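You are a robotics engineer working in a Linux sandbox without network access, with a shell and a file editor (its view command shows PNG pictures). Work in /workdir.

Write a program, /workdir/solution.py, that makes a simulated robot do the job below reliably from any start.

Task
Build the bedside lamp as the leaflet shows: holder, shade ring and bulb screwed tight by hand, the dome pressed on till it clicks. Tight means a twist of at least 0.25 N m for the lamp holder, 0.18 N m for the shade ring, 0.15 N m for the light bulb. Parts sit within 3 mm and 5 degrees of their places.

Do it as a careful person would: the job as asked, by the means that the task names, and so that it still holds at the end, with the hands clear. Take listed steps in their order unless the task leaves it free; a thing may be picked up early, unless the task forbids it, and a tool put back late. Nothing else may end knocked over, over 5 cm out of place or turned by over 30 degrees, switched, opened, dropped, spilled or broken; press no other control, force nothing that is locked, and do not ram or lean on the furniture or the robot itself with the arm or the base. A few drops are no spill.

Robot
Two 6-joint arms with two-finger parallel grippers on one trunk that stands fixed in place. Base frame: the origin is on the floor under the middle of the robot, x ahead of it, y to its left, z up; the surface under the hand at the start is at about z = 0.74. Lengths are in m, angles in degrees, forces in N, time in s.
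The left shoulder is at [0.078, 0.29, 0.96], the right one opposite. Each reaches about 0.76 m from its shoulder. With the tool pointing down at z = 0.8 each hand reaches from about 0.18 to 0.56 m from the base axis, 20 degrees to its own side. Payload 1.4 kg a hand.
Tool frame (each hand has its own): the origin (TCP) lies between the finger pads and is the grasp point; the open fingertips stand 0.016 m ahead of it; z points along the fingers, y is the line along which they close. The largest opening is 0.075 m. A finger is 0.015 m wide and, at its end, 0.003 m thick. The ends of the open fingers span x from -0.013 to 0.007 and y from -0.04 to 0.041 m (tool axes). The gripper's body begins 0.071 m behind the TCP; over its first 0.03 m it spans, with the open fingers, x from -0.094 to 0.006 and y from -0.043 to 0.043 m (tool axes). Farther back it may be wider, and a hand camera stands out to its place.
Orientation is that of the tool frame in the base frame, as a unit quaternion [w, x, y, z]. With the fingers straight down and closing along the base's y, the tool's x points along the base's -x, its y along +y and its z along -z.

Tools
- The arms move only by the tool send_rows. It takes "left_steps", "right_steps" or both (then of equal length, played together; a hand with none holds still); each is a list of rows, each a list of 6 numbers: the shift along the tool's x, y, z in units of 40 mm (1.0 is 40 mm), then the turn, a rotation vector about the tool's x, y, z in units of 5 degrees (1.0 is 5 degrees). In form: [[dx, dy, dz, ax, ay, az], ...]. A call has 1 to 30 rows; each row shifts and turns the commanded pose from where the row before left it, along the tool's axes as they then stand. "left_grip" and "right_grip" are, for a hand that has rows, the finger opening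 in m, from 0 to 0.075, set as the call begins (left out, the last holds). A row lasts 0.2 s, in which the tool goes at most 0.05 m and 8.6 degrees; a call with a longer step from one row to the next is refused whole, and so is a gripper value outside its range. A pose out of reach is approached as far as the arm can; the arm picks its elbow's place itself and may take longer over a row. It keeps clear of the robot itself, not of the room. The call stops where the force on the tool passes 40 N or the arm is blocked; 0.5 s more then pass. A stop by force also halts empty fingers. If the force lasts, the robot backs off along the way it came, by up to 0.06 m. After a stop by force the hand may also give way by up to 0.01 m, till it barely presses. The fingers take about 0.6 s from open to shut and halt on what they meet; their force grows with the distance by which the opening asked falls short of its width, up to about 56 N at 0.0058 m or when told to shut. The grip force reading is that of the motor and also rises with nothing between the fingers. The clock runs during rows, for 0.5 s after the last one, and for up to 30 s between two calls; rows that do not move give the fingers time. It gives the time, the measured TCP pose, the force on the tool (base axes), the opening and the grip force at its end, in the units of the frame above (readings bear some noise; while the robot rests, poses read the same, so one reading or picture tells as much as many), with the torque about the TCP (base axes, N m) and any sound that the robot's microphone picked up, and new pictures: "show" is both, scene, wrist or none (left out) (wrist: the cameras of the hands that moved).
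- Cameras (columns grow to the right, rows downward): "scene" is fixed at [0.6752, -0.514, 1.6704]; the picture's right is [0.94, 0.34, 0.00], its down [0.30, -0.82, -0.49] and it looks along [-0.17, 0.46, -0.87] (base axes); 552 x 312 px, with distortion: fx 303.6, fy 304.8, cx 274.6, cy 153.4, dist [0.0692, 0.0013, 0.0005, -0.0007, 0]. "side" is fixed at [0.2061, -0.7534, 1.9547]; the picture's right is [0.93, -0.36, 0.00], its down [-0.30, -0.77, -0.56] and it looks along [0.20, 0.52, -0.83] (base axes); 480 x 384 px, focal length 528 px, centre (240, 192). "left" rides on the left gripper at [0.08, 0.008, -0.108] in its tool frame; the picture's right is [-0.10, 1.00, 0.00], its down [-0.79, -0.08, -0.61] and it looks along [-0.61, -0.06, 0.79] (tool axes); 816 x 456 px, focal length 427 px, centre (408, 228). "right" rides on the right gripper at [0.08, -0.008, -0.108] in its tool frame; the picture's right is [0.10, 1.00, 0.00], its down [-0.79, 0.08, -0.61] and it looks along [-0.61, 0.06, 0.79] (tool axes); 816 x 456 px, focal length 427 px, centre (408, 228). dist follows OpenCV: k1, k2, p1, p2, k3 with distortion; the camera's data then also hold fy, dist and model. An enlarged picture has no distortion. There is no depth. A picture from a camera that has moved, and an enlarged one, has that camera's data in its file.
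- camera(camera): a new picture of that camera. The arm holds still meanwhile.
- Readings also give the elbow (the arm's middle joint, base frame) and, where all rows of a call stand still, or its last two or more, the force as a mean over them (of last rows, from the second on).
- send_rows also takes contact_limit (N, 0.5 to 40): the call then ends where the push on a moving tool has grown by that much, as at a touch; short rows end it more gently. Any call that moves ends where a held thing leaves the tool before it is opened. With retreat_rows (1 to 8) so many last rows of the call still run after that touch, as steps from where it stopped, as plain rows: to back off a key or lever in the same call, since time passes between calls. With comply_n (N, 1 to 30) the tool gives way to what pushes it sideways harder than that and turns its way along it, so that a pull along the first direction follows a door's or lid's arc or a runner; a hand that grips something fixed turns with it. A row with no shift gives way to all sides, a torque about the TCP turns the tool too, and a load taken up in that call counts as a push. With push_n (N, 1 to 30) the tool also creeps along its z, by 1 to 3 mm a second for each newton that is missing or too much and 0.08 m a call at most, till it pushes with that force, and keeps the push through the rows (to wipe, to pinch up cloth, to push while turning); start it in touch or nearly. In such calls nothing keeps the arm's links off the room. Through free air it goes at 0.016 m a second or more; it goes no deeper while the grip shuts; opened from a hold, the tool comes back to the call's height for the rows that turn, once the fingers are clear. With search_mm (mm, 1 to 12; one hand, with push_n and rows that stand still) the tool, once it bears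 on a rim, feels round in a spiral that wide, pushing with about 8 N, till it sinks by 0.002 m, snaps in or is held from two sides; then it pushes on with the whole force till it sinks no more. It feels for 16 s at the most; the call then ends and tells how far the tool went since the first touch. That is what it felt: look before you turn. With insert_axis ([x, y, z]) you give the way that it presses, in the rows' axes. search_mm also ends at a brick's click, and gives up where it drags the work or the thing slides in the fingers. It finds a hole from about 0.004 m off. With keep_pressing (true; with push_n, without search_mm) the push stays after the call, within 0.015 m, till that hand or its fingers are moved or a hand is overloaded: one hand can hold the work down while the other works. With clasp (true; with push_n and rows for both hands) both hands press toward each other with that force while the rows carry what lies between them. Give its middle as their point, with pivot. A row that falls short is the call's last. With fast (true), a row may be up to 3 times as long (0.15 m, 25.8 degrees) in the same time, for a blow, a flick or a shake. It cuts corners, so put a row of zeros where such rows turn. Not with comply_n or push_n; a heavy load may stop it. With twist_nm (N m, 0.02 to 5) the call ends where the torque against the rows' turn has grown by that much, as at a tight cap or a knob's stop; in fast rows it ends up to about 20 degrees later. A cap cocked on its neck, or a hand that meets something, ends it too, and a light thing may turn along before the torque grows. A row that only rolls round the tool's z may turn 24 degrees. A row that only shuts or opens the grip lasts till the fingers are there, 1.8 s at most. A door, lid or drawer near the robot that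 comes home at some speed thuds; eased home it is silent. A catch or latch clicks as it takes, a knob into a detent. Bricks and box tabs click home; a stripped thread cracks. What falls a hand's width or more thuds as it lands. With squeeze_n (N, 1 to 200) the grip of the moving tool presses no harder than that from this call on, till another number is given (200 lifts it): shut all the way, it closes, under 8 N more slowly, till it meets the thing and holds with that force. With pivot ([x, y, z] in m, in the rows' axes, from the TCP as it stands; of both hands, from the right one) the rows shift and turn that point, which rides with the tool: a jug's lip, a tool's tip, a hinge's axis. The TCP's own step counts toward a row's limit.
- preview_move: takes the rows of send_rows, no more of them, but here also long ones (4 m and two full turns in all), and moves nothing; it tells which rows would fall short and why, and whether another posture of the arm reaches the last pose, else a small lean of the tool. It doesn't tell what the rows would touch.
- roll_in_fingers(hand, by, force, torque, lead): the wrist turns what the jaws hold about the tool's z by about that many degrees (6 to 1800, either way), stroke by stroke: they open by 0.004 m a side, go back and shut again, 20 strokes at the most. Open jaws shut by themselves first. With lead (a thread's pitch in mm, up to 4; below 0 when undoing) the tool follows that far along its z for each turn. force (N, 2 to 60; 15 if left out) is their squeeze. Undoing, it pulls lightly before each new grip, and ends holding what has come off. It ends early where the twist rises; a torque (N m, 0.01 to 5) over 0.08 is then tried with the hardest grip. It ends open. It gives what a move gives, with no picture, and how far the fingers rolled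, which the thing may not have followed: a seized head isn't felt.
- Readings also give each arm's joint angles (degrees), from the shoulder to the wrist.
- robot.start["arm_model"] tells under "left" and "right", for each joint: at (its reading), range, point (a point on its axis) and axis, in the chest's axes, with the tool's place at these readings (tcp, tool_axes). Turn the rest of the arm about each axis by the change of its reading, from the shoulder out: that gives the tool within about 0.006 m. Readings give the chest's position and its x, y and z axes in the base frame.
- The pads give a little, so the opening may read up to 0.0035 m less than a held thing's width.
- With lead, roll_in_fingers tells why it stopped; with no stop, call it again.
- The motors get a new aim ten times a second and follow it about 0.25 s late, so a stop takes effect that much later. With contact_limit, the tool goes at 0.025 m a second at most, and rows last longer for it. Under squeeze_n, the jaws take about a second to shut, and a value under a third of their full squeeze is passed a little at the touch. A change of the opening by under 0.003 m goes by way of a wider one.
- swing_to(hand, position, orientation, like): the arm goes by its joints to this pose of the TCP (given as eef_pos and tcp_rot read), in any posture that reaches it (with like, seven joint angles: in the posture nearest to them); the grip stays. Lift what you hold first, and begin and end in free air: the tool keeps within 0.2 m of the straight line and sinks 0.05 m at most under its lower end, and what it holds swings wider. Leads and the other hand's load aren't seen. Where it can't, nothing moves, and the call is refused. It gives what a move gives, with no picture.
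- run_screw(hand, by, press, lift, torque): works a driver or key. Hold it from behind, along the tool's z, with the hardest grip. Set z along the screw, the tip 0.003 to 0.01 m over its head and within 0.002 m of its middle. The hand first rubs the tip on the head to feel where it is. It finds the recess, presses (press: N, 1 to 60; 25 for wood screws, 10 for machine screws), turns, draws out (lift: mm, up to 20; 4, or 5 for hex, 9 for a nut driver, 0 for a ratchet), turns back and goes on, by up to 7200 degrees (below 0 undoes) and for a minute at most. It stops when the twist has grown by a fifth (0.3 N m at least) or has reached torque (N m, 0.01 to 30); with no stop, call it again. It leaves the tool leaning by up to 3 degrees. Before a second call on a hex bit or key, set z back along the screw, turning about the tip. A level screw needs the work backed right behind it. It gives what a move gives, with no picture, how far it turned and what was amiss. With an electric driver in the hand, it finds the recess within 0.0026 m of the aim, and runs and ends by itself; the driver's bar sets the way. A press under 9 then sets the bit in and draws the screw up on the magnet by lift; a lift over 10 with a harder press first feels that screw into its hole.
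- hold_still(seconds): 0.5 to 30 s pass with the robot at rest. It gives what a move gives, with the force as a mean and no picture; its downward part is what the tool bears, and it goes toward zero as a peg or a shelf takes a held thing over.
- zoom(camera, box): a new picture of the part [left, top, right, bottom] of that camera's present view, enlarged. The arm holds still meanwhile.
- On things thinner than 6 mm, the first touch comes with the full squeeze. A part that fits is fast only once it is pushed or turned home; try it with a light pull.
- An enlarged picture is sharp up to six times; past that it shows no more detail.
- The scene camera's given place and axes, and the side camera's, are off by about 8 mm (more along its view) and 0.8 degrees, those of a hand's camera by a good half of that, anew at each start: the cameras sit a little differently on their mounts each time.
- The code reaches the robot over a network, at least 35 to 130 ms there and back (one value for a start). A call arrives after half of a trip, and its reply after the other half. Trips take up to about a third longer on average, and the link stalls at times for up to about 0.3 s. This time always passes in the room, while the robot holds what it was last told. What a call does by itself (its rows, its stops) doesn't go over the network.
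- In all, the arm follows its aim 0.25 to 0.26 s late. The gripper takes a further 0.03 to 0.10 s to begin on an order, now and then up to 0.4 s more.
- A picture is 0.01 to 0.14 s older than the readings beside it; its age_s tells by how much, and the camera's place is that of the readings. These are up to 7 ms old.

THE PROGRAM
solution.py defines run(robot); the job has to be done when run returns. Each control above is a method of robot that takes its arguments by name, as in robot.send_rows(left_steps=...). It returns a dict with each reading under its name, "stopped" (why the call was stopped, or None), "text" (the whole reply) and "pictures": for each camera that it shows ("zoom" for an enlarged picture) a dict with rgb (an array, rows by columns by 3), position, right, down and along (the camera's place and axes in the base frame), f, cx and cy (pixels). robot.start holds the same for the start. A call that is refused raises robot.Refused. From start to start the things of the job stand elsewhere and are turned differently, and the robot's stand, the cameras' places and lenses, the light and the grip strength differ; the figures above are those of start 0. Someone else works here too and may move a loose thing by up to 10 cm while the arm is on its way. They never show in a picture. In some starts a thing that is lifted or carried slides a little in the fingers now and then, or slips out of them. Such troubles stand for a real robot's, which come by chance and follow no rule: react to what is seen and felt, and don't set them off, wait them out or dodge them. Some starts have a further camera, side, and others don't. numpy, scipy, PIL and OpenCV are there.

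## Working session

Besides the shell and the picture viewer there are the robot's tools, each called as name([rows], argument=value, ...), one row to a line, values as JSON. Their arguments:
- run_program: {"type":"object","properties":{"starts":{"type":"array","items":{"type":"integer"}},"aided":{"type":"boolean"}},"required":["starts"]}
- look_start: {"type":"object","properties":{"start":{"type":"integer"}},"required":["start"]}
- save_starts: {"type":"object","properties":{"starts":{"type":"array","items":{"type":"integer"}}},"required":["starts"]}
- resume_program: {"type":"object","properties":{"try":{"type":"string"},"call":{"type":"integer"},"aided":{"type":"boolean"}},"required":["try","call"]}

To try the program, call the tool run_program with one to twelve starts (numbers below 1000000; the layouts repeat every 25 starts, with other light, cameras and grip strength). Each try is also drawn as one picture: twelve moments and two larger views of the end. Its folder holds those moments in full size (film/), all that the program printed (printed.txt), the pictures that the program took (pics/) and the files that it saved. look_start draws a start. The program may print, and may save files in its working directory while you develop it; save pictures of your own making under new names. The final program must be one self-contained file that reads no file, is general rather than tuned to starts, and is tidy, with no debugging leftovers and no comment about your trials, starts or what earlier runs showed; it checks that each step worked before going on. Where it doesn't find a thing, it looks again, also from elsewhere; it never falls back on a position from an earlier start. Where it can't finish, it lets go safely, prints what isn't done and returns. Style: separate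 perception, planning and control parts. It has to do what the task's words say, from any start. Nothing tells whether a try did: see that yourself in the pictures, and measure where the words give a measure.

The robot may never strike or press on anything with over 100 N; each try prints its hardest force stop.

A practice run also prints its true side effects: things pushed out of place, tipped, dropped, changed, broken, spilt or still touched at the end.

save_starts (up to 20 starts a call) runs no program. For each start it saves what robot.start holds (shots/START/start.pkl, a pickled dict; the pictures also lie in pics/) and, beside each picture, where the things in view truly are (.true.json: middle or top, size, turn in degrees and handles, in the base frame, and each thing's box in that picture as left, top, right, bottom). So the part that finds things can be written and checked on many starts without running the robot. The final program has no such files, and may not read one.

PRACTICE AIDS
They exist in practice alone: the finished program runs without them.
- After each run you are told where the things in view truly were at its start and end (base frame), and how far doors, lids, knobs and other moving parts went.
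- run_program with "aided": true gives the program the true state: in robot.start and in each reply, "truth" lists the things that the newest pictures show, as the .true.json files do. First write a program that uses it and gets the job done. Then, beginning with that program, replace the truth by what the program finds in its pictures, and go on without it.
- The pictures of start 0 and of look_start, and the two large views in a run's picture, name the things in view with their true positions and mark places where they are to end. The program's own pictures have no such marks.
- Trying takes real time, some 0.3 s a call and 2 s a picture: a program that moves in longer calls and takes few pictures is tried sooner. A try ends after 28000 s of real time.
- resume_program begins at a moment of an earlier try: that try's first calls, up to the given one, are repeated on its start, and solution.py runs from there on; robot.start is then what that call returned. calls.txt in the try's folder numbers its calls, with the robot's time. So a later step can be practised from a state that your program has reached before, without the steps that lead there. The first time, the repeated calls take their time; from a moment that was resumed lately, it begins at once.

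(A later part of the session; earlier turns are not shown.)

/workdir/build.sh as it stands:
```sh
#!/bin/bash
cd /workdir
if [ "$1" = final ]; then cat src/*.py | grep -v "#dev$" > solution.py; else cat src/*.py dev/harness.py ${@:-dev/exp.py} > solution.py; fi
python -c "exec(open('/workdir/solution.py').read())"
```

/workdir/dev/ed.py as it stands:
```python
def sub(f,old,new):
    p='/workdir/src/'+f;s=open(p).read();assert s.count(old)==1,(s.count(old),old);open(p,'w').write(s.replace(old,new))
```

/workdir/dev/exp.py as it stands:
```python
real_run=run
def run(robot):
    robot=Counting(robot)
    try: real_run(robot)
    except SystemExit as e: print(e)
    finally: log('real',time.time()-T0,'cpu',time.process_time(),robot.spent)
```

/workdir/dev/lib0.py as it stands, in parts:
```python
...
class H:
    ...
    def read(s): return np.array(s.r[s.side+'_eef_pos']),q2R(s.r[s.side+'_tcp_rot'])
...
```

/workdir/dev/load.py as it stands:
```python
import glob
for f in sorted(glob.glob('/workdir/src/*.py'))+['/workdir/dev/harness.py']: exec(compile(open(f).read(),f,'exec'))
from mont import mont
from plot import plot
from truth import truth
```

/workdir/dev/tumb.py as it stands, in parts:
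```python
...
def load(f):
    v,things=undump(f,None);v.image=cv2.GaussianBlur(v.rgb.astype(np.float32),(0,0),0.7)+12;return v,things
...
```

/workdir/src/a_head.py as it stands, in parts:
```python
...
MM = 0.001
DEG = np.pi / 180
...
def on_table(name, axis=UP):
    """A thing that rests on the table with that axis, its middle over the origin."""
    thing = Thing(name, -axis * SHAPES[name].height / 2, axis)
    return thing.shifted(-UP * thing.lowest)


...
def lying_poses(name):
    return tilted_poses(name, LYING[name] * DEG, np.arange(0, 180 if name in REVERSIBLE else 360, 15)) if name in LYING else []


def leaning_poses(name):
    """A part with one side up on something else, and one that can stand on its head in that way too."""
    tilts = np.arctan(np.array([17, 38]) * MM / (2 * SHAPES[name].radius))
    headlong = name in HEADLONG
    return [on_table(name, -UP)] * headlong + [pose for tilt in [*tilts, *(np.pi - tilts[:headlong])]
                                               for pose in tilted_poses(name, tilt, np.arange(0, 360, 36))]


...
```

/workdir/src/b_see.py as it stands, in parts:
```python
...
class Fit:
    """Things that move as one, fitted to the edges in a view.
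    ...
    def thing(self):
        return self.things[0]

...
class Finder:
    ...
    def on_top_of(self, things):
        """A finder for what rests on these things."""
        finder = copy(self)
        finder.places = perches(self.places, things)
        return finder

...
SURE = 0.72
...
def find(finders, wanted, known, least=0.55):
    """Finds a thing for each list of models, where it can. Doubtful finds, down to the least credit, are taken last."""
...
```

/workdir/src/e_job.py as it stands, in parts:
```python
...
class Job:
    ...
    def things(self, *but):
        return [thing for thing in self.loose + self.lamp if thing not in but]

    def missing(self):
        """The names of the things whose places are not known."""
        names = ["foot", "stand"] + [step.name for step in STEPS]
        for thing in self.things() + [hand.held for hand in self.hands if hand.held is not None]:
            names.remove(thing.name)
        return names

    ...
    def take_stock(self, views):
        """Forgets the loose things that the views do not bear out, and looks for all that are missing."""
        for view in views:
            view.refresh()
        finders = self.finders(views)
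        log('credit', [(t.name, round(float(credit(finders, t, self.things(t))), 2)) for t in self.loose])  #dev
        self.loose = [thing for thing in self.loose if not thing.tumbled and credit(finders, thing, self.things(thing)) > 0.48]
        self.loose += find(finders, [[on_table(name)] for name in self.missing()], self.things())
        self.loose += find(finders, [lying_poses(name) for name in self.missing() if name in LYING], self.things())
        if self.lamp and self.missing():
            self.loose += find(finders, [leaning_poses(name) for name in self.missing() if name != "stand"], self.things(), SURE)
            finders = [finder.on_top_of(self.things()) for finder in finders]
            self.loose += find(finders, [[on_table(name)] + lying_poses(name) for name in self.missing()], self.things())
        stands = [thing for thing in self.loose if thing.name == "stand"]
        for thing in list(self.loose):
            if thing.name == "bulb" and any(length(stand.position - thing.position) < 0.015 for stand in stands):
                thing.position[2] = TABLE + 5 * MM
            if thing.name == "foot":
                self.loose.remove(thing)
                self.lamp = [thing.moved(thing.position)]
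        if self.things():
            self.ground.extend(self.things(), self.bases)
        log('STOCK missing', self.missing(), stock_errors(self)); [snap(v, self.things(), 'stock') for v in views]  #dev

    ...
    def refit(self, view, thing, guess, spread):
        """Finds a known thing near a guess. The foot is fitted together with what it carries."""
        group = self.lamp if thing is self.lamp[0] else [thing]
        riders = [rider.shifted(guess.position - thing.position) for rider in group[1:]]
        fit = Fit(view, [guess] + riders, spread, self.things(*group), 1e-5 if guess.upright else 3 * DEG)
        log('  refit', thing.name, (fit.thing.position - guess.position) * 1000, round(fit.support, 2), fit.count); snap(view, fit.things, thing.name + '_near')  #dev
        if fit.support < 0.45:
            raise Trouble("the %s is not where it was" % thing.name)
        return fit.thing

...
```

```bash
cd /workdir; ./build.sh final; for s in 206 208 210 213 215 219; do echo "== $s"; grep -E "^(SLID|DROPPED|HANDOVER|PUT|NO POST|!!|  gap|STOCK missing \['|TROUBLE)" runs/053_start$s/log.txt | grep -v simulated | cut -c1-130; done
```

```text
== 206
TROUBLE cover the cover is not where it was t 141.5 79.8 ['build:2358', 'perform:2486', 'perform:2307', 'pick:1949', 'lift:2010', 
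DROPPED cover [395.  30. 736.] tilt 176 yaw 134.0
TROUBLE cover the cover is not where it was t 423.3 404.6 ['build:2358', 'perform:2486', 'perform:2307', 'pick:1954', 'move_aside:
HANDOVER left [367.4  88.5 959.1] [-68.8 -72.5  -4.1] [  3.   27.7 105.1  58.5  36.   27.5] t 537.9 F [-3.6, -1.1, -0.4] M [0.12, 
PUT cover [370. 100. 757.] [  0.   0. 100.] cover [369. 100. 740.] tilt 0 yaw -120.0
DROPPED collar [471.   3. 761.] tilt 0 yaw 66.0; collar [300. -36. 740.] tilt 0 yaw 133.0
DROPPED collar [471.   3. 761.] tilt 0 yaw 66.0; collar [409. -65. 761.] tilt 0 yaw 162.0
DROPPED sleeve [614. -32. 739.] tilt 90 yaw 46.0
PUT sleeve [ 445.  -300.   751.8] [  0. 100.   0.] sleeve [ 441. -298.  736.] tilt 90 yaw 1.0
SLID sleeve
PUT sleeve [ 445. -300.  760.] [  0.   0. 100.] sleeve [ 448. -296.  740.] tilt 0 yaw -45.0
DROPPED bead [430. 101. 740.] tilt 0 yaw 84.0
DROPPED bead [-1263.  2149.    -7.] tilt 100 yaw -72.0
STOCK missing ['bead'] spacer[-0.  -1.8  0. ] stand[-0.2 -0.7  0. ] holder[-0.2 -1.6  0. ] dome[-0.3 -1.8  0. ] shade[-0.5 -1.7  0
TROUBLE bead no bead is found that a hand can take t 1705.9 1715.3 ['build:2358', 'perform:2486', 'perform:2307', 'pick:1956']
STOCK missing ['bead'] spacer[-0.  -1.8  0. ] stand[-0.2 -0.7  0. ] holder[-0.2 -1.6  0. ] dome[-0.3 -1.8  0. ] shade[-0.5 -1.7  0
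TROUBLE bead no bead is found that a hand can take t 1834.8 1844.2 ['build:2358', 'perform:2486', 'perform:2307', 'pick:1956']
STOCK missing ['bead'] spacer[-0.  -1.8  0. ] stand[-0.2 -0.7  0. ] holder[-0.2 -1.6  0. ] dome[-0.3 -1.8  0. ] shade[-0.5 -1.7  0
TROUBLE bead no bead is found that a hand can take t 1960.8 1970.2 ['build:2358', 'perform:2486', 'perform:2307', 'pick:1956']
== 208
DROPPED cover [440.  78. 736.] tilt 177 yaw 128.0
HANDOVER right [371.5 -90.2 961.9] [-70.   71.2  -5.2] [ 9.5 28.  87.3 54.5 27.7 41.7] t 341.4 F [-1.5, 0.7, -1.1] M [-0.07, -0.1,
PUT cover [445. 125. 757.] [  0.   0. 100.] cover [455. 125. 740.] tilt 0 yaw 19.0
DROPPED collar [649.  81. 740.] tilt 0 yaw -46.0; collar [403. -45. 759.] tilt 39 yaw 41.0
DROPPED collar [449. -30. 759.] tilt 33 yaw -91.0; collar [403. -45. 759.] tilt 39 yaw 41.0
STOCK missing ['collar', 'collar'] sleeve[-0.5 -0.2  0. ] ring[ 0.2 -1.3  0. ] holder[-0.2 -0.5  0. ] stand[ 0.2 -0.9  0. ] spacer
TROUBLE collar no collar is found that a hand can take t 769.0 778.2 ['build:2358', 'perform:2486', 'perform:2307', 'pick:1956']
STOCK missing ['collar', 'collar'] sleeve[-0.5 -0.2  0. ] ring[ 0.2 -1.3  0. ] holder[-0.2 -0.5  0. ] stand[ 0.2 -0.9  0. ] spacer
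TROUBLE collar no collar is found that a hand can take t 897.4 906.6 ['build:2358', 'perform:2486', 'perform:2307', 'pick:1956']
STOCK missing ['collar', 'collar'] sleeve[-0.5 -0.2  0. ] ring[ 0.2 -1.3  0. ] holder[-0.2 -0.5  0. ] stand[ 0.2 -0.9  0. ] spacer
TROUBLE collar no collar is found that a hand can take t 1017.5 1026.8 ['build:2358', 'perform:2486', 'perform:2307', 'pick:1956']
== 210
DROPPED cover [449.  52. 740.] tilt 0 yaw -69.0
DROPPED collar [583. 259. 740.] tilt 0 yaw 142.0; collar [429. -70. 776.] tilt 0 yaw 26.0
DROPPED sleeve [497.  45. 740.] tilt 0 yaw -142.0
DROPPED bead [589.  -5. 740.] tilt 180 yaw 176.0
DROPPED bead [429. -70. 827.] tilt 180 yaw 159.0
DROPPED collar [551.  87. 740.] tilt 0 yaw 120.0; collar [429. -70. 776.] tilt 0 yaw 26.0
DROPPED spacer [580. -54. 740.] tilt 0 yaw 149.0
DROPPED spacer [778. -65. 734.] tilt 90 yaw -9.0
TROUBLE spacer no spacer is found that a hand can take t 1510.3 1520.6 ['build:2358', 'perform:2486', 'perform:2307', 'pick:1956']
TROUBLE spacer no spacer is found that a hand can take t 1599.0 1603.1 ['build:2358', 'perform:2486', 'perform:2307', 'pick:1956']
TROUBLE spacer no spacer is found that a hand can take t 1666.1 1670.0 ['build:2358', 'perform:2486', 'perform:2307', 'pick:1956']
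== 213
DROPPED cover [661. 117. 740.] tilt 0 yaw -45.0
DROPPED collar [454.  15. 740.] tilt 0 yaw 41.0; collar [651. 115. 740.] tilt 0 yaw 65.0
DROPPED collar [ 477. -101.  776.] tilt 0 yaw 18.0; collar [651. 115. 740.] tilt 0 yaw 65.0
DROPPED sleeve [497.  38. 737.] tilt 90 yaw -14.0
PUT sleeve [520.  175.  751.8] [-25.9  96.6   0. ] sleeve [518. 176. 737.] tilt 90 yaw 15.0
DROPPED bead [532.  31. 740.] tilt 180 yaw 105.0
DROPPED bead [469. -62. 827.] tilt 180 yaw 90.0
DROPPED spacer [554. 164. 740.] tilt 0 yaw -161.0
DROPPED spacer [520.  21. 740.] tilt 0 yaw -176.0
== 215
TROUBLE cover the cover is not where it was t 131.2 74.5 ['build:2358', 'perform:2486', 'perform:2307', 'pick:1949', 'lift:2010', 
DROPPED cover [304.   5. 740.] tilt 180 yaw 92.0
STOCK missing ['spacer'] dome[ 0.6 -1.6  0. ] shade[0.2 0.  0. ] stand[ 0.2 -0.   0. ] bead[-1.6 -0.4  0. ] sleeve[-2.6 -0.5  0. ]
HANDOVER left [365.2  86.9 959.9] [-74.6 -66.5  -3.5] [  2.8  34.4 103.6  55.5  23.6   8.8] t 410.4 F [-3.2, -0.9, -0.3] M [0.11, 
PUT cover [270.  25. 757.] [  0.   0. 100.] cover [271.  24. 740.] tilt 0 yaw 172.0
DROPPED collar [425. -43. 740.] tilt 0 yaw 55.0; collar [434.  51. 761.] tilt 0 yaw -20.0
DROPPED collar [581.  41. 740.] tilt 180 yaw 113.0; collar [434.  51. 761.] tilt 0 yaw -20.0
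DROPPED sleeve [496. 175. 737.] tilt 90 yaw 54.0
PUT sleeve [420.  200.  751.8] [70.7 70.7  0. ] sleeve [427. 197. 737.] tilt 90 yaw -45.0
DROPPED bead [369. 147. 740.] tilt 0 yaw -140.0
DROPPED bead [425. 184. 740.] tilt 180 yaw 98.0
TROUBLE collar no collar is found that a hand can take t 1607.5 1592.6 ['build:2358', 'perform:2486', 'perform:2307', 'pick:1956']
DROPPED spacer [342. -43. 740.] tilt 0 yaw -39.0
DROPPED spacer [413.  -7. 738.] tilt 144 yaw -10.0
STOCK missing ['spacer'] dome[ 1.3 -1.5  0. ] shade[0.7 0.2 0. ] stand[0.8 0.5 0. ] ring[ 0.6 -0.9  0. ] holder[ 0.1 -0.2  0. ] bu
TROUBLE spacer no spacer is found that a hand can take t 2040.2 2048.4 ['build:2358', 'perform:2486', 'perform:2307', 'pick:1956']
== 219
DROPPED cover [426.  43. 738.] tilt 5 yaw -87.0
TROUBLE cover the cover is not where it was t 296.4 271.7 ['build:2358', 'perform:2486', 'perform:2307', 'pick:1949', 'lift:2010',
TROUBLE cover the cover is not where it was t 386.8 369.1 ['build:2358', 'perform:2486', 'perform:2307', 'pick:1949', 'lift:2010',
DROPPED collar [ 471. -110.  761.] tilt 0 yaw 107.0; collar [623. 274. 740.] tilt 0 yaw -59.0
DROPPED collar [ 471. -110.  761.] tilt 0 yaw 107.0; collar [586.  39. 740.] tilt 0 yaw -77.0
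DROPPED sleeve [ 664. -195.  735.] tilt 90 yaw 130.0
TROUBLE sleeve no sleeve is found that a hand can take t 1135.5 1143.6 ['build:2358', 'perform:2486', 'perform:2307', 'pick:1956']
TROUBLE sleeve no sleeve is found that a hand can take t 1238.4 1240.2 ['build:2358', 'perform:2486', 'perform:2307', 'pick:1956']
TROUBLE sleeve no sleeve is found that a hand can take t 1339.8 1341.6 ['build:2358', 'perform:2486', 'perform:2307', 'pick:1956']
TROUBLE sleeve no sleeve is found that a hand can take t 1432.9 1434.8 ['build:2358', 'perform:2486', 'perform:2307', 'pick:1956']
```

```bash
cd /workdir; python - <<'EOF'
exec(open('/workdir/dev/ed.py').read())
sub('e_job.py','''        if self.lamp and self.missing():
            self.loose += find(finders, [leaning_poses(name) for name in self.missing() if name != "stand"], self.things(), SURE)
            finders = [finder.on_top_of(self.things()) for finder in finders]
            self.loose += find(finders, [[on_table(name)] + lying_poses(name) for name in self.missing()], self.things())
''','''        if self.lamp and self.missing():
            perched = [finder.on_top_of(self.things()) for finder in finders]
            for seekers in (finders, perched):
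                self.loose += find(seekers, [leaning_poses(name) for name in self.missing() if name != "stand"], self.things(), SURE)
            self.loose += find(perched, [[on_table(name)] + lying_poses(name) for name in self.missing()], self.things())
''')
EOF
sed -n '/^DROPPED cover/,/^MATE/p' runs/053_start219/log.txt | grep -v "^  lamp\|^  height" | cut -c1-420 | head -30; V=1 OMP_NUM_THREADS=1 python dev/tumb.py 053_start208:4:3 053_start208:5:4 2>&1 | cut -c1-330 | tail -70
```

```text
DROPPED cover [426.  43. 738.] tilt 5 yaw -87.0
TROUBLE cover the right arm did not get there, simulated t 48.5 160.7 ['build:2358', 'perform:2486', 'perform:2308', 'lead_in:2166', 'goto:1889']
RECOUNT right [-0.5 -0.1 -1.3  0.8 -1.3 -0.7]
credit [('dome', 0.99), ('stand', 0.95), ('bead', 0.85), ('bulb', 0.85), ('spacer', 0.52), ('holder', 0.88), ('ring', 0.92), ('sleeve', 0.86), ('collar', 0.77), ('collar', 0.82), ('shade', 0.71)]
STOCK missing [] dome[2.2 0.1 0. ] stand[ 1.6 -0.2  0. ] bead[0.5 0.  0. ] bulb[ 1.8 -0.9  0. ] spacer[0.6 0.6 0. ] holder[ 1.1 -0.1  0. ] ring[1.8 0.5 0. ] sleeve[0.2 0.6 0. ] collar[-0.5 -0.4  0. ] collar[0.8 0.4 0. ] shade[1.3 1.4 0. ] cover[ 81.7 -64.3   0. ] foot[-76.2 -18.2   0. ]
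REACH cover left cost 0.0 q [ 35.2  20.2 130.3 -15.9  88.9   2. ] t 293.3
  refit cover [-0.5 -4.5  3.5] 0.47 274
  refit cover [-0.2  0.9  0.5] 0.44 291
TROUBLE cover the cover is not where it was t 296.4 271.7 ['build:2358', 'perform:2486', 'perform:2307', 'pick:1949', 'lift:2010', 'reach_for:1921', 'close_in:1925', 'refit:1847']
credit [('dome', 1.02), ('stand', 0.95), ('bead', 0.82), ('bulb', 0.9), ('spacer', 0.77), ('holder', 0.87), ('ring', 0.92), ('sleeve', 0.85), ('collar', 0.8), ('collar', 0.8), ('shade', 0.7), ('cover', 0.65)]
STOCK missing [] dome[ 2. -0.  0.] stand[ 1.5 -0.3  0. ] bead[ 0.8 -0.1  0. ] bulb[ 1.7 -0.9  0. ] spacer[0.8 0.4 0. ] holder[ 1.1 -0.3  0. ] ring[1.7 0.2 0. ] sleeve[0.4 0.4 0. ] collar[-0.1 -0.6  0. ] collar[0.9 0.3 0. ] shade[1.4 1.1 0. ] cover[ 81.7 -64.3   0. ] foot[-77.7 -18.8   0. ]
REACH cover left cost 0.0 q [ 35.2  19.2 130.7 -16.4  88.8   2.1] t 383.5
  refit cover [-0.5 -4.3  3.7] 0.46 252
  refit cover [-0.1  0.6  0.4] 0.44 289
TROUBLE cover the cover is not where it was t 386.8 369.1 ['build:2358', 'perform:2486', 'perform:2307', 'pick:1949', 'lift:2010', 'reach_for:1921', 'close_in:1925', 'refit:1847']
credit [('dome', 0.98), ('stand', 0.96), ('bead', 0.86), ('bulb', 0.82), ('spacer', 0.8), ('holder', 0.87), ('ring', 0.9), ('sleeve', 0.87), ('collar', 0.76), ('collar', 0.82), ('shade', 0.71), ('cover', 0.66)]
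STOCK missing [] dome[ 2. -0.  0.] stand[ 1.5 -0.3  0. ] bead[ 0.9 -0.1  0. ] bulb[ 1.7 -0.9  0. ] spacer[0.8 0.4 0. ] holder[ 1.1 -0.3  0. ] ring[1.7 0.2 0. ] sleeve[0.3 0.3 0. ] collar[-0.1 -0.6  0. ] collar[0.9 0.3 0. ] shade[1.5 1.2 0. ] cover[ 81.7 -64.3   0. ] foot[-75.6 -17.9   0. ]
REACH cover left cost 0.0 q [ 35.   19.2 130.7 -16.5  88.9   2.4] t 478.2
  refit cover [-1.4 -3.   4.7] 0.53 260
  refit cover [ 0.6 -0.4 -0.2] 0.47 288
  at [ 1.  -2.   2.7] t 488.0 F [-2.1, 1.2, 1.5] M [-0.05, -0.04, -0.05] gap 0.0483 
  up [-0.3  1.2 35.3] strain [ 0.2 -0.5 -0.3 -1.   0.3 -0. ] t 495.5 F [0.5, -0.7, -3.4] M [0.09, 0.06, 0.0] gap 0.0251 
  inhand [-2.2 -0.2  0.6] [ 0.5 -5.2 -0.5] sup 0.95 266 gap 25.1
MATE cover [43.4 49.9 56.  33.4 89.5  0.8]
credit [('sleeve', 0.86), ('ring', 0.9), ('holder', 0.85), ('stand', 0.91), ('spacer', 0.85), ('bulb', 0.88), ('dome', 0.96), ('shade', 0.81), ('bead', 0.85)]
   cand collar 0.48 [ 339.1 -352.2  753.5] True
   cand collar 0.69 [448.6 -32.2 773.6] True
   cand collar 0.55 [451.8 -34.4 773. ] True
   cand collar 0.67 [453.6 -32.8 773.6] True
   cand collar 0.63 [402.1 -46.4 775.2] True
   cand collar 0.7 [449.9 -31.1 773.5] True
   cand collar 0.64 [402.2 -47.2 774.4] True
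   cand collar 0.27 [ 319.1 -332.9  776.6] True
   cand collar 0.69 [448.6 -32.2 773.6] True
   cand collar 0.55 [451.8 -34.4 773. ] True
   cand collar 0.69 [448.6 -32.2 773.6] True
   cand collar 0.55 [451.8 -34.4 773. ] True
STOCK missing ['collar', 'collar'] 
053_start208:4:3 was missing ['collar', 'collar'] 38s [] ['DROPPED collar [449. -30. 759.] tilt 33 yaw -91.0; collar [403. -45. 759.] tilt 39 yaw 41.0']
credit [('sleeve', 0.87), ('ring', 0.92), ('holder', 0.83), ('stand', 0.9), ('spacer', 0.85), ('bulb', 0.84), ('dome', 0.95), ('shade', 0.72), ('bead', 0.87)]
   cand collar 0.31 [ 527.  -136.   750.8] True
   cand collar 0.32 [ 528.5 -135.3  751.3] True
   cand collar 0.5 [ 347.3 -349.9  754.2] True
   cand collar 0.42 [ 329.  -344.8  753.8] True
   cand collar 0.15 [ 338.7 -352.1  753.6] True
   cand collar 0.69 [404.5 -47.1 773.6] True
   cand collar 0.79 [448.3 -31.2 773.5] True
   cand collar 0.77 [450.8 -32.7 772.7] True
   cand collar 0.52 [451.1 -31.6 775.5] True
   cand collar 0.49 [440.9 -20.7 785. ] True
   cand collar 0.7 [403.4 -46.8 773.7] True
   cand collar 0.7 [404.1 -47.3 774.2] True
   cand collar 0.59 [436.7 -20.1 785. ] True
   cand collar 0.7 [403.4 -46.8 774.2] True
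   cand collar 0.62 [440.8 -23.8 785.1] True
   cand collar 0.7 [403.5 -47.6 773.9] True
   cand collar 0.64 [440.7 -22.5 785. ] True
   cand collar 0.66 [442.1 -39.1 785.1] True
   cand collar 0.58 [403.8 -45.6 775.7] True
   cand collar 0.67 [403.2 -46.3 773.6] True
   cand collar 0.47 [444.2 -38.  784.8] True
   cand collar 0.69 [404.5 -47.1 773.6] True
   cand collar 0.69 [404.5 -47.1 773.6] True
   cand collar 0.39 [400.7 -42.7 776.9] True
   cand collar 0.42 [401.  -43.7 776.9] True
   cand collar 0.45 [401.1 -43.3 776.9] True
STOCK missing ['collar'] 
053_start208:5:4 was missing ['collar', 'collar'] 43s [('collar', array([448.3, -31.2, 773.5]), np.float64(32.4), np.float64(21.9), np.float64(0.79))] ['DROPPED collar [449. -30. 759.] tilt 33 yaw -91.0; collar [403. -45. 759.] tilt 39 yaw 41.0']
```

```bash
cd /workdir; python - <<'EOF'
exec(open('/workdir/dev/ed.py').read())
sub('e_job.py','''            perched = [finder.on_top_of(self.things()) for finder in finders]
            for seekers in (finders, perched):
                self.loose += find(seekers, [leaning_poses(name) for name in self.missing() if name != "stand"], self.things(), SURE)
            self.loose += find(perched, [[on_table(name)] + lying_poses(name) for name in self.missing()], self.things())
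''','''            self.loose += find(finders, [leaning_poses(name) for name in self.missing() if name != "stand"], self.things(), SURE)
            any_poses = [[on_table(name)] + lying_poses(name) + leaning_poses(name) for name in self.missing() if name != "stand"]
            self.loose += find([finder.on_top_of(self.things()) for finder in finders], any_poses, self.things())
''')
sub('e_job.py','''        """Finds a known thing near a guess. The foot is fitted together with what it carries."""
''','''        """Finds a known thing near a guess, leaning if that suits far better. The foot is fitted together with what it carries."""
''')
sub('e_job.py','''        fit = Fit(view, [guess] + riders, spread, self.things(*group), 1e-5 if guess.upright else 3 * DEG)
''','''        level, leaning = (Fit(view, [guess] + riders, spread, self.things(*group), tilt) for tilt in (1e-5, 3 * DEG))
        fit = level if guess.upright and (thing in self.lamp or level.support > min(leaning.support - 0.15, 0.6)) else leaning
''')
EOF
cat > /tmp/t5.py <<'EOF'
exec(open('/workdir/dev/tumb.py').read().split("if __name__")[0])
for f in sorted(glob.glob('runs/053_start*/v*_near.pkl')):
    v,things=load(f)
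    if not things[0].upright or things[0].name=='foot': continue
    a,b=(Fit(v,things,np.array([4,4,2])*MM,[],t) for t in (1e-5,3*DEG))
    if a.support<0.62: print(f,round(a.support,2),round(b.support,2),round(np.arccos(b.thing.axis[2])/DEG,1))
EOF
export OMP_NUM_THREADS=1; python /tmp/t5.py > /tmp/s1.txt & python dev/tumb.py 053_start208:4:3 053_start208:5:4 053_start208:6:5 2>&1 | grep -v "^credit\|^STOCK" | cut -c1-330 ; wait; cat /tmp/s1.txt; for s in 206 213 215 219; do echo $s; grep -n "^TROUBLE\|^STOCK" runs/053_start$s/log.txt | cut -c1-50 | tr '\n' '|'; done
```

```text
053_start208:4:3 was missing ['collar', 'collar'] 35s [('collar', array([448.6, -32.2, 773.6]), np.float64(32.8), np.float64(21.9), np.float64(0.69)), ('collar', array([402.1, -46.4, 775.2]), np.float64(46.7), np.float64(21.9), np.float64(0.63))] ['DROPPED collar [449. -30. 759.] tilt 33 yaw -91.0; collar [403. -45. 759.] tilt 3
053_start208:5:4 was missing ['collar', 'collar'] 39s [('collar', array([448.3, -31.2, 773.5]), np.float64(32.4), np.float64(21.9), np.float64(0.79)), ('collar', array([404.5, -47.1, 773.6]), np.float64(32.8), np.float64(21.9), np.float64(0.69))] ['DROPPED collar [449. -30. 759.] tilt 33 yaw -91.0; collar [403. -45. 759.] tilt 3
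053_start208:6:5 was missing ['collar', 'collar'] 35s [('collar', array([449.4, -32.3, 773.3]), np.float64(31.5), np.float64(21.8), np.float64(0.0)), ('collar', array([441.4, -38.9, 785.2]), np.float64(34.5), np.float64(33.3), np.float64(0.69))] ['DROPPED collar [449. -30. 759.] tilt 33 yaw -91.0; collar [403. -45. 759.] tilt 39
runs/053_start206/v017_cover_near.pkl 0.0 0.01 1.7
runs/053_start206/v225_bead_near.pkl 0.55 0.64 2.8
runs/053_start213/v142_bead_near.pkl 0.56 0.67 4.6
runs/053_start215/v017_cover_near.pkl 0.23 0.31 1.5
runs/053_start215/v210_bead_near.pkl 0.58 0.71 6.0
runs/053_start215/v236_bead_near.pkl 0.61 0.71 2.3
runs/053_start219/v043_cover_near.pkl 0.47 0.91 4.8
runs/053_start219/v044_cover_near.pkl 0.45 0.93 4.9
runs/053_start219/v056_cover_near.pkl 0.44 0.92 4.9
runs/053_start219/v057_cover_near.pkl 0.43 0.93 4.9
runs/053_start219/v071_cover_near.pkl 0.52 0.9 4.9
runs/053_start219/v072_cover_near.pkl 0.48 0.94 4.9
runs/053_start219/v135_collar_near.pkl 0.57 0.59 0.2
206
3:STOCK missing [] spacer[-2.6 -3.   0. ] collar[-|24:TROUBLE cover the cover is not where it was t 1|37:STOCK missing [] spacer[-1.6 -2.4  0. ] collar[|69:TROUBLE cover the left arm did not get there, s|94:STOCK missing [] spacer[-1.3 -2.2  0. ] collar[|97:TROUBLE cover the cover is not where it was t 4|111:STOCK missing [] spacer[-1.  -2.3  0. ] collar|168:TROUBLE collar the left arm did not get there,|195:STOCK missing [] spacer[-0.7 -2.4  0. ] collar|205:TROUBLE collar the left arm did not get there,|230:STOCK missing [] spacer[-0.8 -2.3  0. ] sleeve|269:TROUBLE sleeve the left arm did not get there,|296:STOCK missing [] spacer[-0.3 -1.9  0. ] stand[|358:TROUBLE bead the right arm did not get there, |385:STOCK missing [] spacer[ 0.1 -1.8  0. ] stand[|396:TROUBLE bead the left arm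 did not get there, s|421:STOCK missing ['bead'] spacer[-0.  -1.8  0. ] |422:TROUBLE bead no bead is found that a hand can |450:STOCK missing ['bead'] spacer[-0.  -1.8  0. ] |451:TROUBLE bead no bead is found that a hand can |477:STOCK missing ['bead'] spacer[-0.  -1.8  0. ] |478:TROUBLE bead no bead is found that a hand can |213
3:STOCK missing [] dome[-0.2  1.1  0. ] sleeve[-3.|27:TROUBLE cover the left arm did not get there, s|50:STOCK missing [] dome[0.5 1.1 0. ] sleeve[-2.3 |91:TROUBLE collar the right arm did not get there,|114:STOCK missing [] dome[0.5 1.  0. ] sleeve[-2.2|142:TROUBLE collar the right arm did not get there|164:STOCK missing [] dome[0.9 1.  0. ] sleeve[-2.1|187:TROUBLE sleeve the left arm did not get there,|209:STOCK missing [] dome[0.7 0.9 0. ] stand[0.3 0|264:TROUBLE bead the left arm did not get there, s|287:STOCK missing [] dome[0.5 1.  0. ] stand[0.1 0|296:TROUBLE bead the right arm did not get there, |318:STOCK missing [] dome[0.5 0.9 0. ] stand[0.  0|351:TROUBLE spacer the left arm did not get there,|373:STOCK missing [] dome[0.5 0.9 0. ] stand[0.1 0|383:TROUBLE spacer the left arm did not get there,|405:STOCK missing [] dome[0.5 0.9 0. ] stand[0.1 0|215
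3:STOCK missing [] dome[-0.2 -1.7  0. ] shade[-0.1|21:TROUBLE cover the cover is not where it was t 1|35:STOCK missing [] dome[ 0.5 -1.5  0. ] shade[0.3|44:TROUBLE cover the left arm did not get there, s|71:STOCK missing ['spacer'] dome[ 0.6 -1.6  0. ] s|135:TROUBLE collar the left arm did not get there,|163:STOCK missing [] dome[ 0.3 -1.7  0. ] shade[ 0|173:TROUBLE collar the left arm did not get there,|200:STOCK missing [] dome[ 0.5 -1.9  0. ] shade[ 0|235:TROUBLE sleeve the left arm did not get there,|263:STOCK missing [] dome[ 0.5 -1.6  0. ] shade[ 0|305:TROUBLE bead the right arm did not get there, |334:STOCK missing [] dome[ 1.2 -1.5  0. ] shade[0.|344:TROUBLE bead the left arm did not get there, s|371:STOCK missing [] dome[ 1.2 -1.5  0. ] shade[0.|396:TROUBLE collar no collar is found that a hand |410:STOCK missing [] dome[ 1.2 -1.5  0. ] shade[0.|443:TROUBLE spacer the right arm did not get there|471:STOCK missing [] dome[ 1.4 -1.5  0. ] shade[0.|481:TROUBLE spacer the left arm did not get there,|508:STOCK missing ['spacer'] dome[ 1.3 -1.5  0. ] |509:TROUBLE spacer no spacer is found that a hand |537:STOCK missing [] dome[ 1.3 -1.5  0. ] shade[0.|219
3:STOCK missing [] dome[2.3 0.3 0. ] cover[-0.2 -0|25:TROUBLE cover the right arm did not get there, |52:STOCK missing [] dome[2.2 0.1 0. ] stand[ 1.6 -|56:TROUBLE cover the cover is not where it was t 2|68:STOCK missing [] dome[ 2. -0.  0.] stand[ 1.5 -|72:TROUBLE cover the cover is not where it was t 3|86:STOCK missing [] dome[ 2. -0.  0.] stand[ 1.5 -|124:TROUBLE collar the right arm did not get there|152:STOCK missing [] dome[2.  0.2 0. ] stand[ 1.4 |162:TROUBLE collar the left arm did not get there,|186:STOCK missing [] dome[2.  0.3 0. ] stand[ 1.5 |233:TROUBLE sleeve the right arm did not get there|261:STOCK missing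 [] dome[1.8 0.3 0. ] stand[ 1.4 |262:TROUBLE sleeve no sleeve is found that a hand |274:STOCK missing [] dome[1.8 0.3 0. ] stand[ 1.4 |275:TROUBLE sleeve no sleeve is found that a hand |289:STOCK missing [] dome[1.8 0.3 0. ] stand[ 1.4 |290:TROUBLE sleeve no sleeve is found that a hand |301:STOCK missing [] dome[1.8 0.3 0. ] stand[ 1.4 |302:TROUBLE sleeve no sleeve is found that a hand |
```

```bash
cd /workdir; sed -n 93,116p runs/053_start206/log.txt | grep -v "^  lamp" | sed 's/^\(.\{20\}\).*\(.\{110\}\)$/\1 .. \2/' ; ls runs/053_start206/*cover_near.jpg; export OMP_NUM_THREADS=1;  (python dev/tumb.py 053_start206:4:4 053_start206:5:5 053_start213:3:3 > /tmp/s1.txt 2>&1 & python dev/tumb.py 053_start215:3:3 053_start215:8:8  053_start215:10:10 053_start219:4:4 > /tmp/s2.txt 2>&1; wait); cat /tmp/s1.txt /tmp/s2.txt | grep -v "^credit\|^STOCK" | sed 's/np.float64//g' | cut -c1-300
```

```text
credit [('spacer', 0 .. der', 0.82), ('dome', 1.02), ('shade', 0.81), ('ring', 0.84), ('bulb', 0.81), ('bead', 0.8), ('collar', 0.78)]
STOCK missing [] spa .. 0.4 -9.5  0. ] bead[ 0.6 -2.5  0. ] collar[-1.4 -3.7  0. ] cover[-37.2  -0.4  34.9] foot[-147.5  -49.3    0. ]
REACH cover left cost 0.0 q [ 28.8  17.9 138.2 -24.4  86.8  -1.4] t 423.3
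  refit cover [-5.8 -4.7  5.9] 0.37 203
TROUBLE cover the co .. , 'perform:2486', 'perform:2307', 'pick:1954', 'move_aside:1966', 'lift:2010', 'reach_for:1918', 'refit:1847']
credit [('spacer', 0 .. me', 0.97), ('shade', 0.76), ('ring', 0.83), ('bulb', 0.86), ('bead', 0.81), ('collar', 0.79), ('cover', 0.2)]
STOCK missing [] spa .. 0.2 -9.   0. ] bead[ 0.6 -2.5  0. ] collar[-1.4 -3.7  0. ] cover[-61.8 -36.1  35.1] foot[-146.8  -50.1    0. ]
REACH cover left cost 0.0 q [ 36.3  17.3 137.4 -24.6  89.1  -3. ] t 517.9
  refit cover [ 1.5 -3.3 -0.7] 0.61 202
  refit cover [-0.7  2.1  0.4] 0.54 218
  at [ 0.5 -0.5 -0.4] t 524.2 F [-2.4, 1.0, 2.7] M [-0.01, 0.06, -0.03] gap 0.0242 
  up [-4.1  3.2 31.3] strain [ 0.4 -0.6 -0.1 -0.6  0.6  0.2] t 529.1 F [-1.3, 0.1, -3.9] M [0.0, -0.08, 0.01] gap 0.0036 
runs/053_start206/v017_cover_near.jpg
runs/053_start206/v032_cover_near.jpg
runs/053_start206/v033_cover_near.jpg
runs/053_start206/v057_cover_near.jpg
runs/053_start206/v071_cover_near.jpg
runs/053_start206/v072_cover_near.jpg
runs/053_start206/v073_cover_near.jpg
runs/053_start206/v074_cover_near.jpg
runs/053_start206/v075_cover_near.jpg
runs/053_start206/v076_cover_near.jpg
053_start206:4:4 was missing [] 3s [] ['DROPPED bead [-1263.  2149.    -7.] tilt 100 yaw -72.0']
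053_start206:5:5 was missing [] 25s [('collar', array([407.8, -66.6, 766.9]), (0.0), (21.3), (0.79))] ['DROPPED bead [-1263.  2149.    -7.] tilt 100 yaw -72.0']
053_start213:3:3 was missing [] 3s [] ['DROPPED spacer [520.  21. 740.] tilt 0 yaw -176.0']
053_start215:3:3 was missing ['spacer'] 3s [('spacer', array([345.3,  15.4, 745.1]), (0.0), (0.0), (0.81))] ['DROPPED spacer [413.  -7. 738.] tilt 144 yaw -10.0']
053_start215:8:8 was missing [] 48s [('collar', array([432.3,  52.8, 767.4]), (0.0), (21.9), (0.63))] ['DROPPED spacer [413.  -7. 738.] tilt 144 yaw -10.0']
053_start215:10:10 was missing [] 2s [] ['DROPPED spacer [413.  -7. 738.] tilt 144 yaw -10.0']
053_start219:4:4 was missing [] 3s [] ['DROPPED sleeve [ 664. -195.  735.] tilt 90 yaw 130.0']
```

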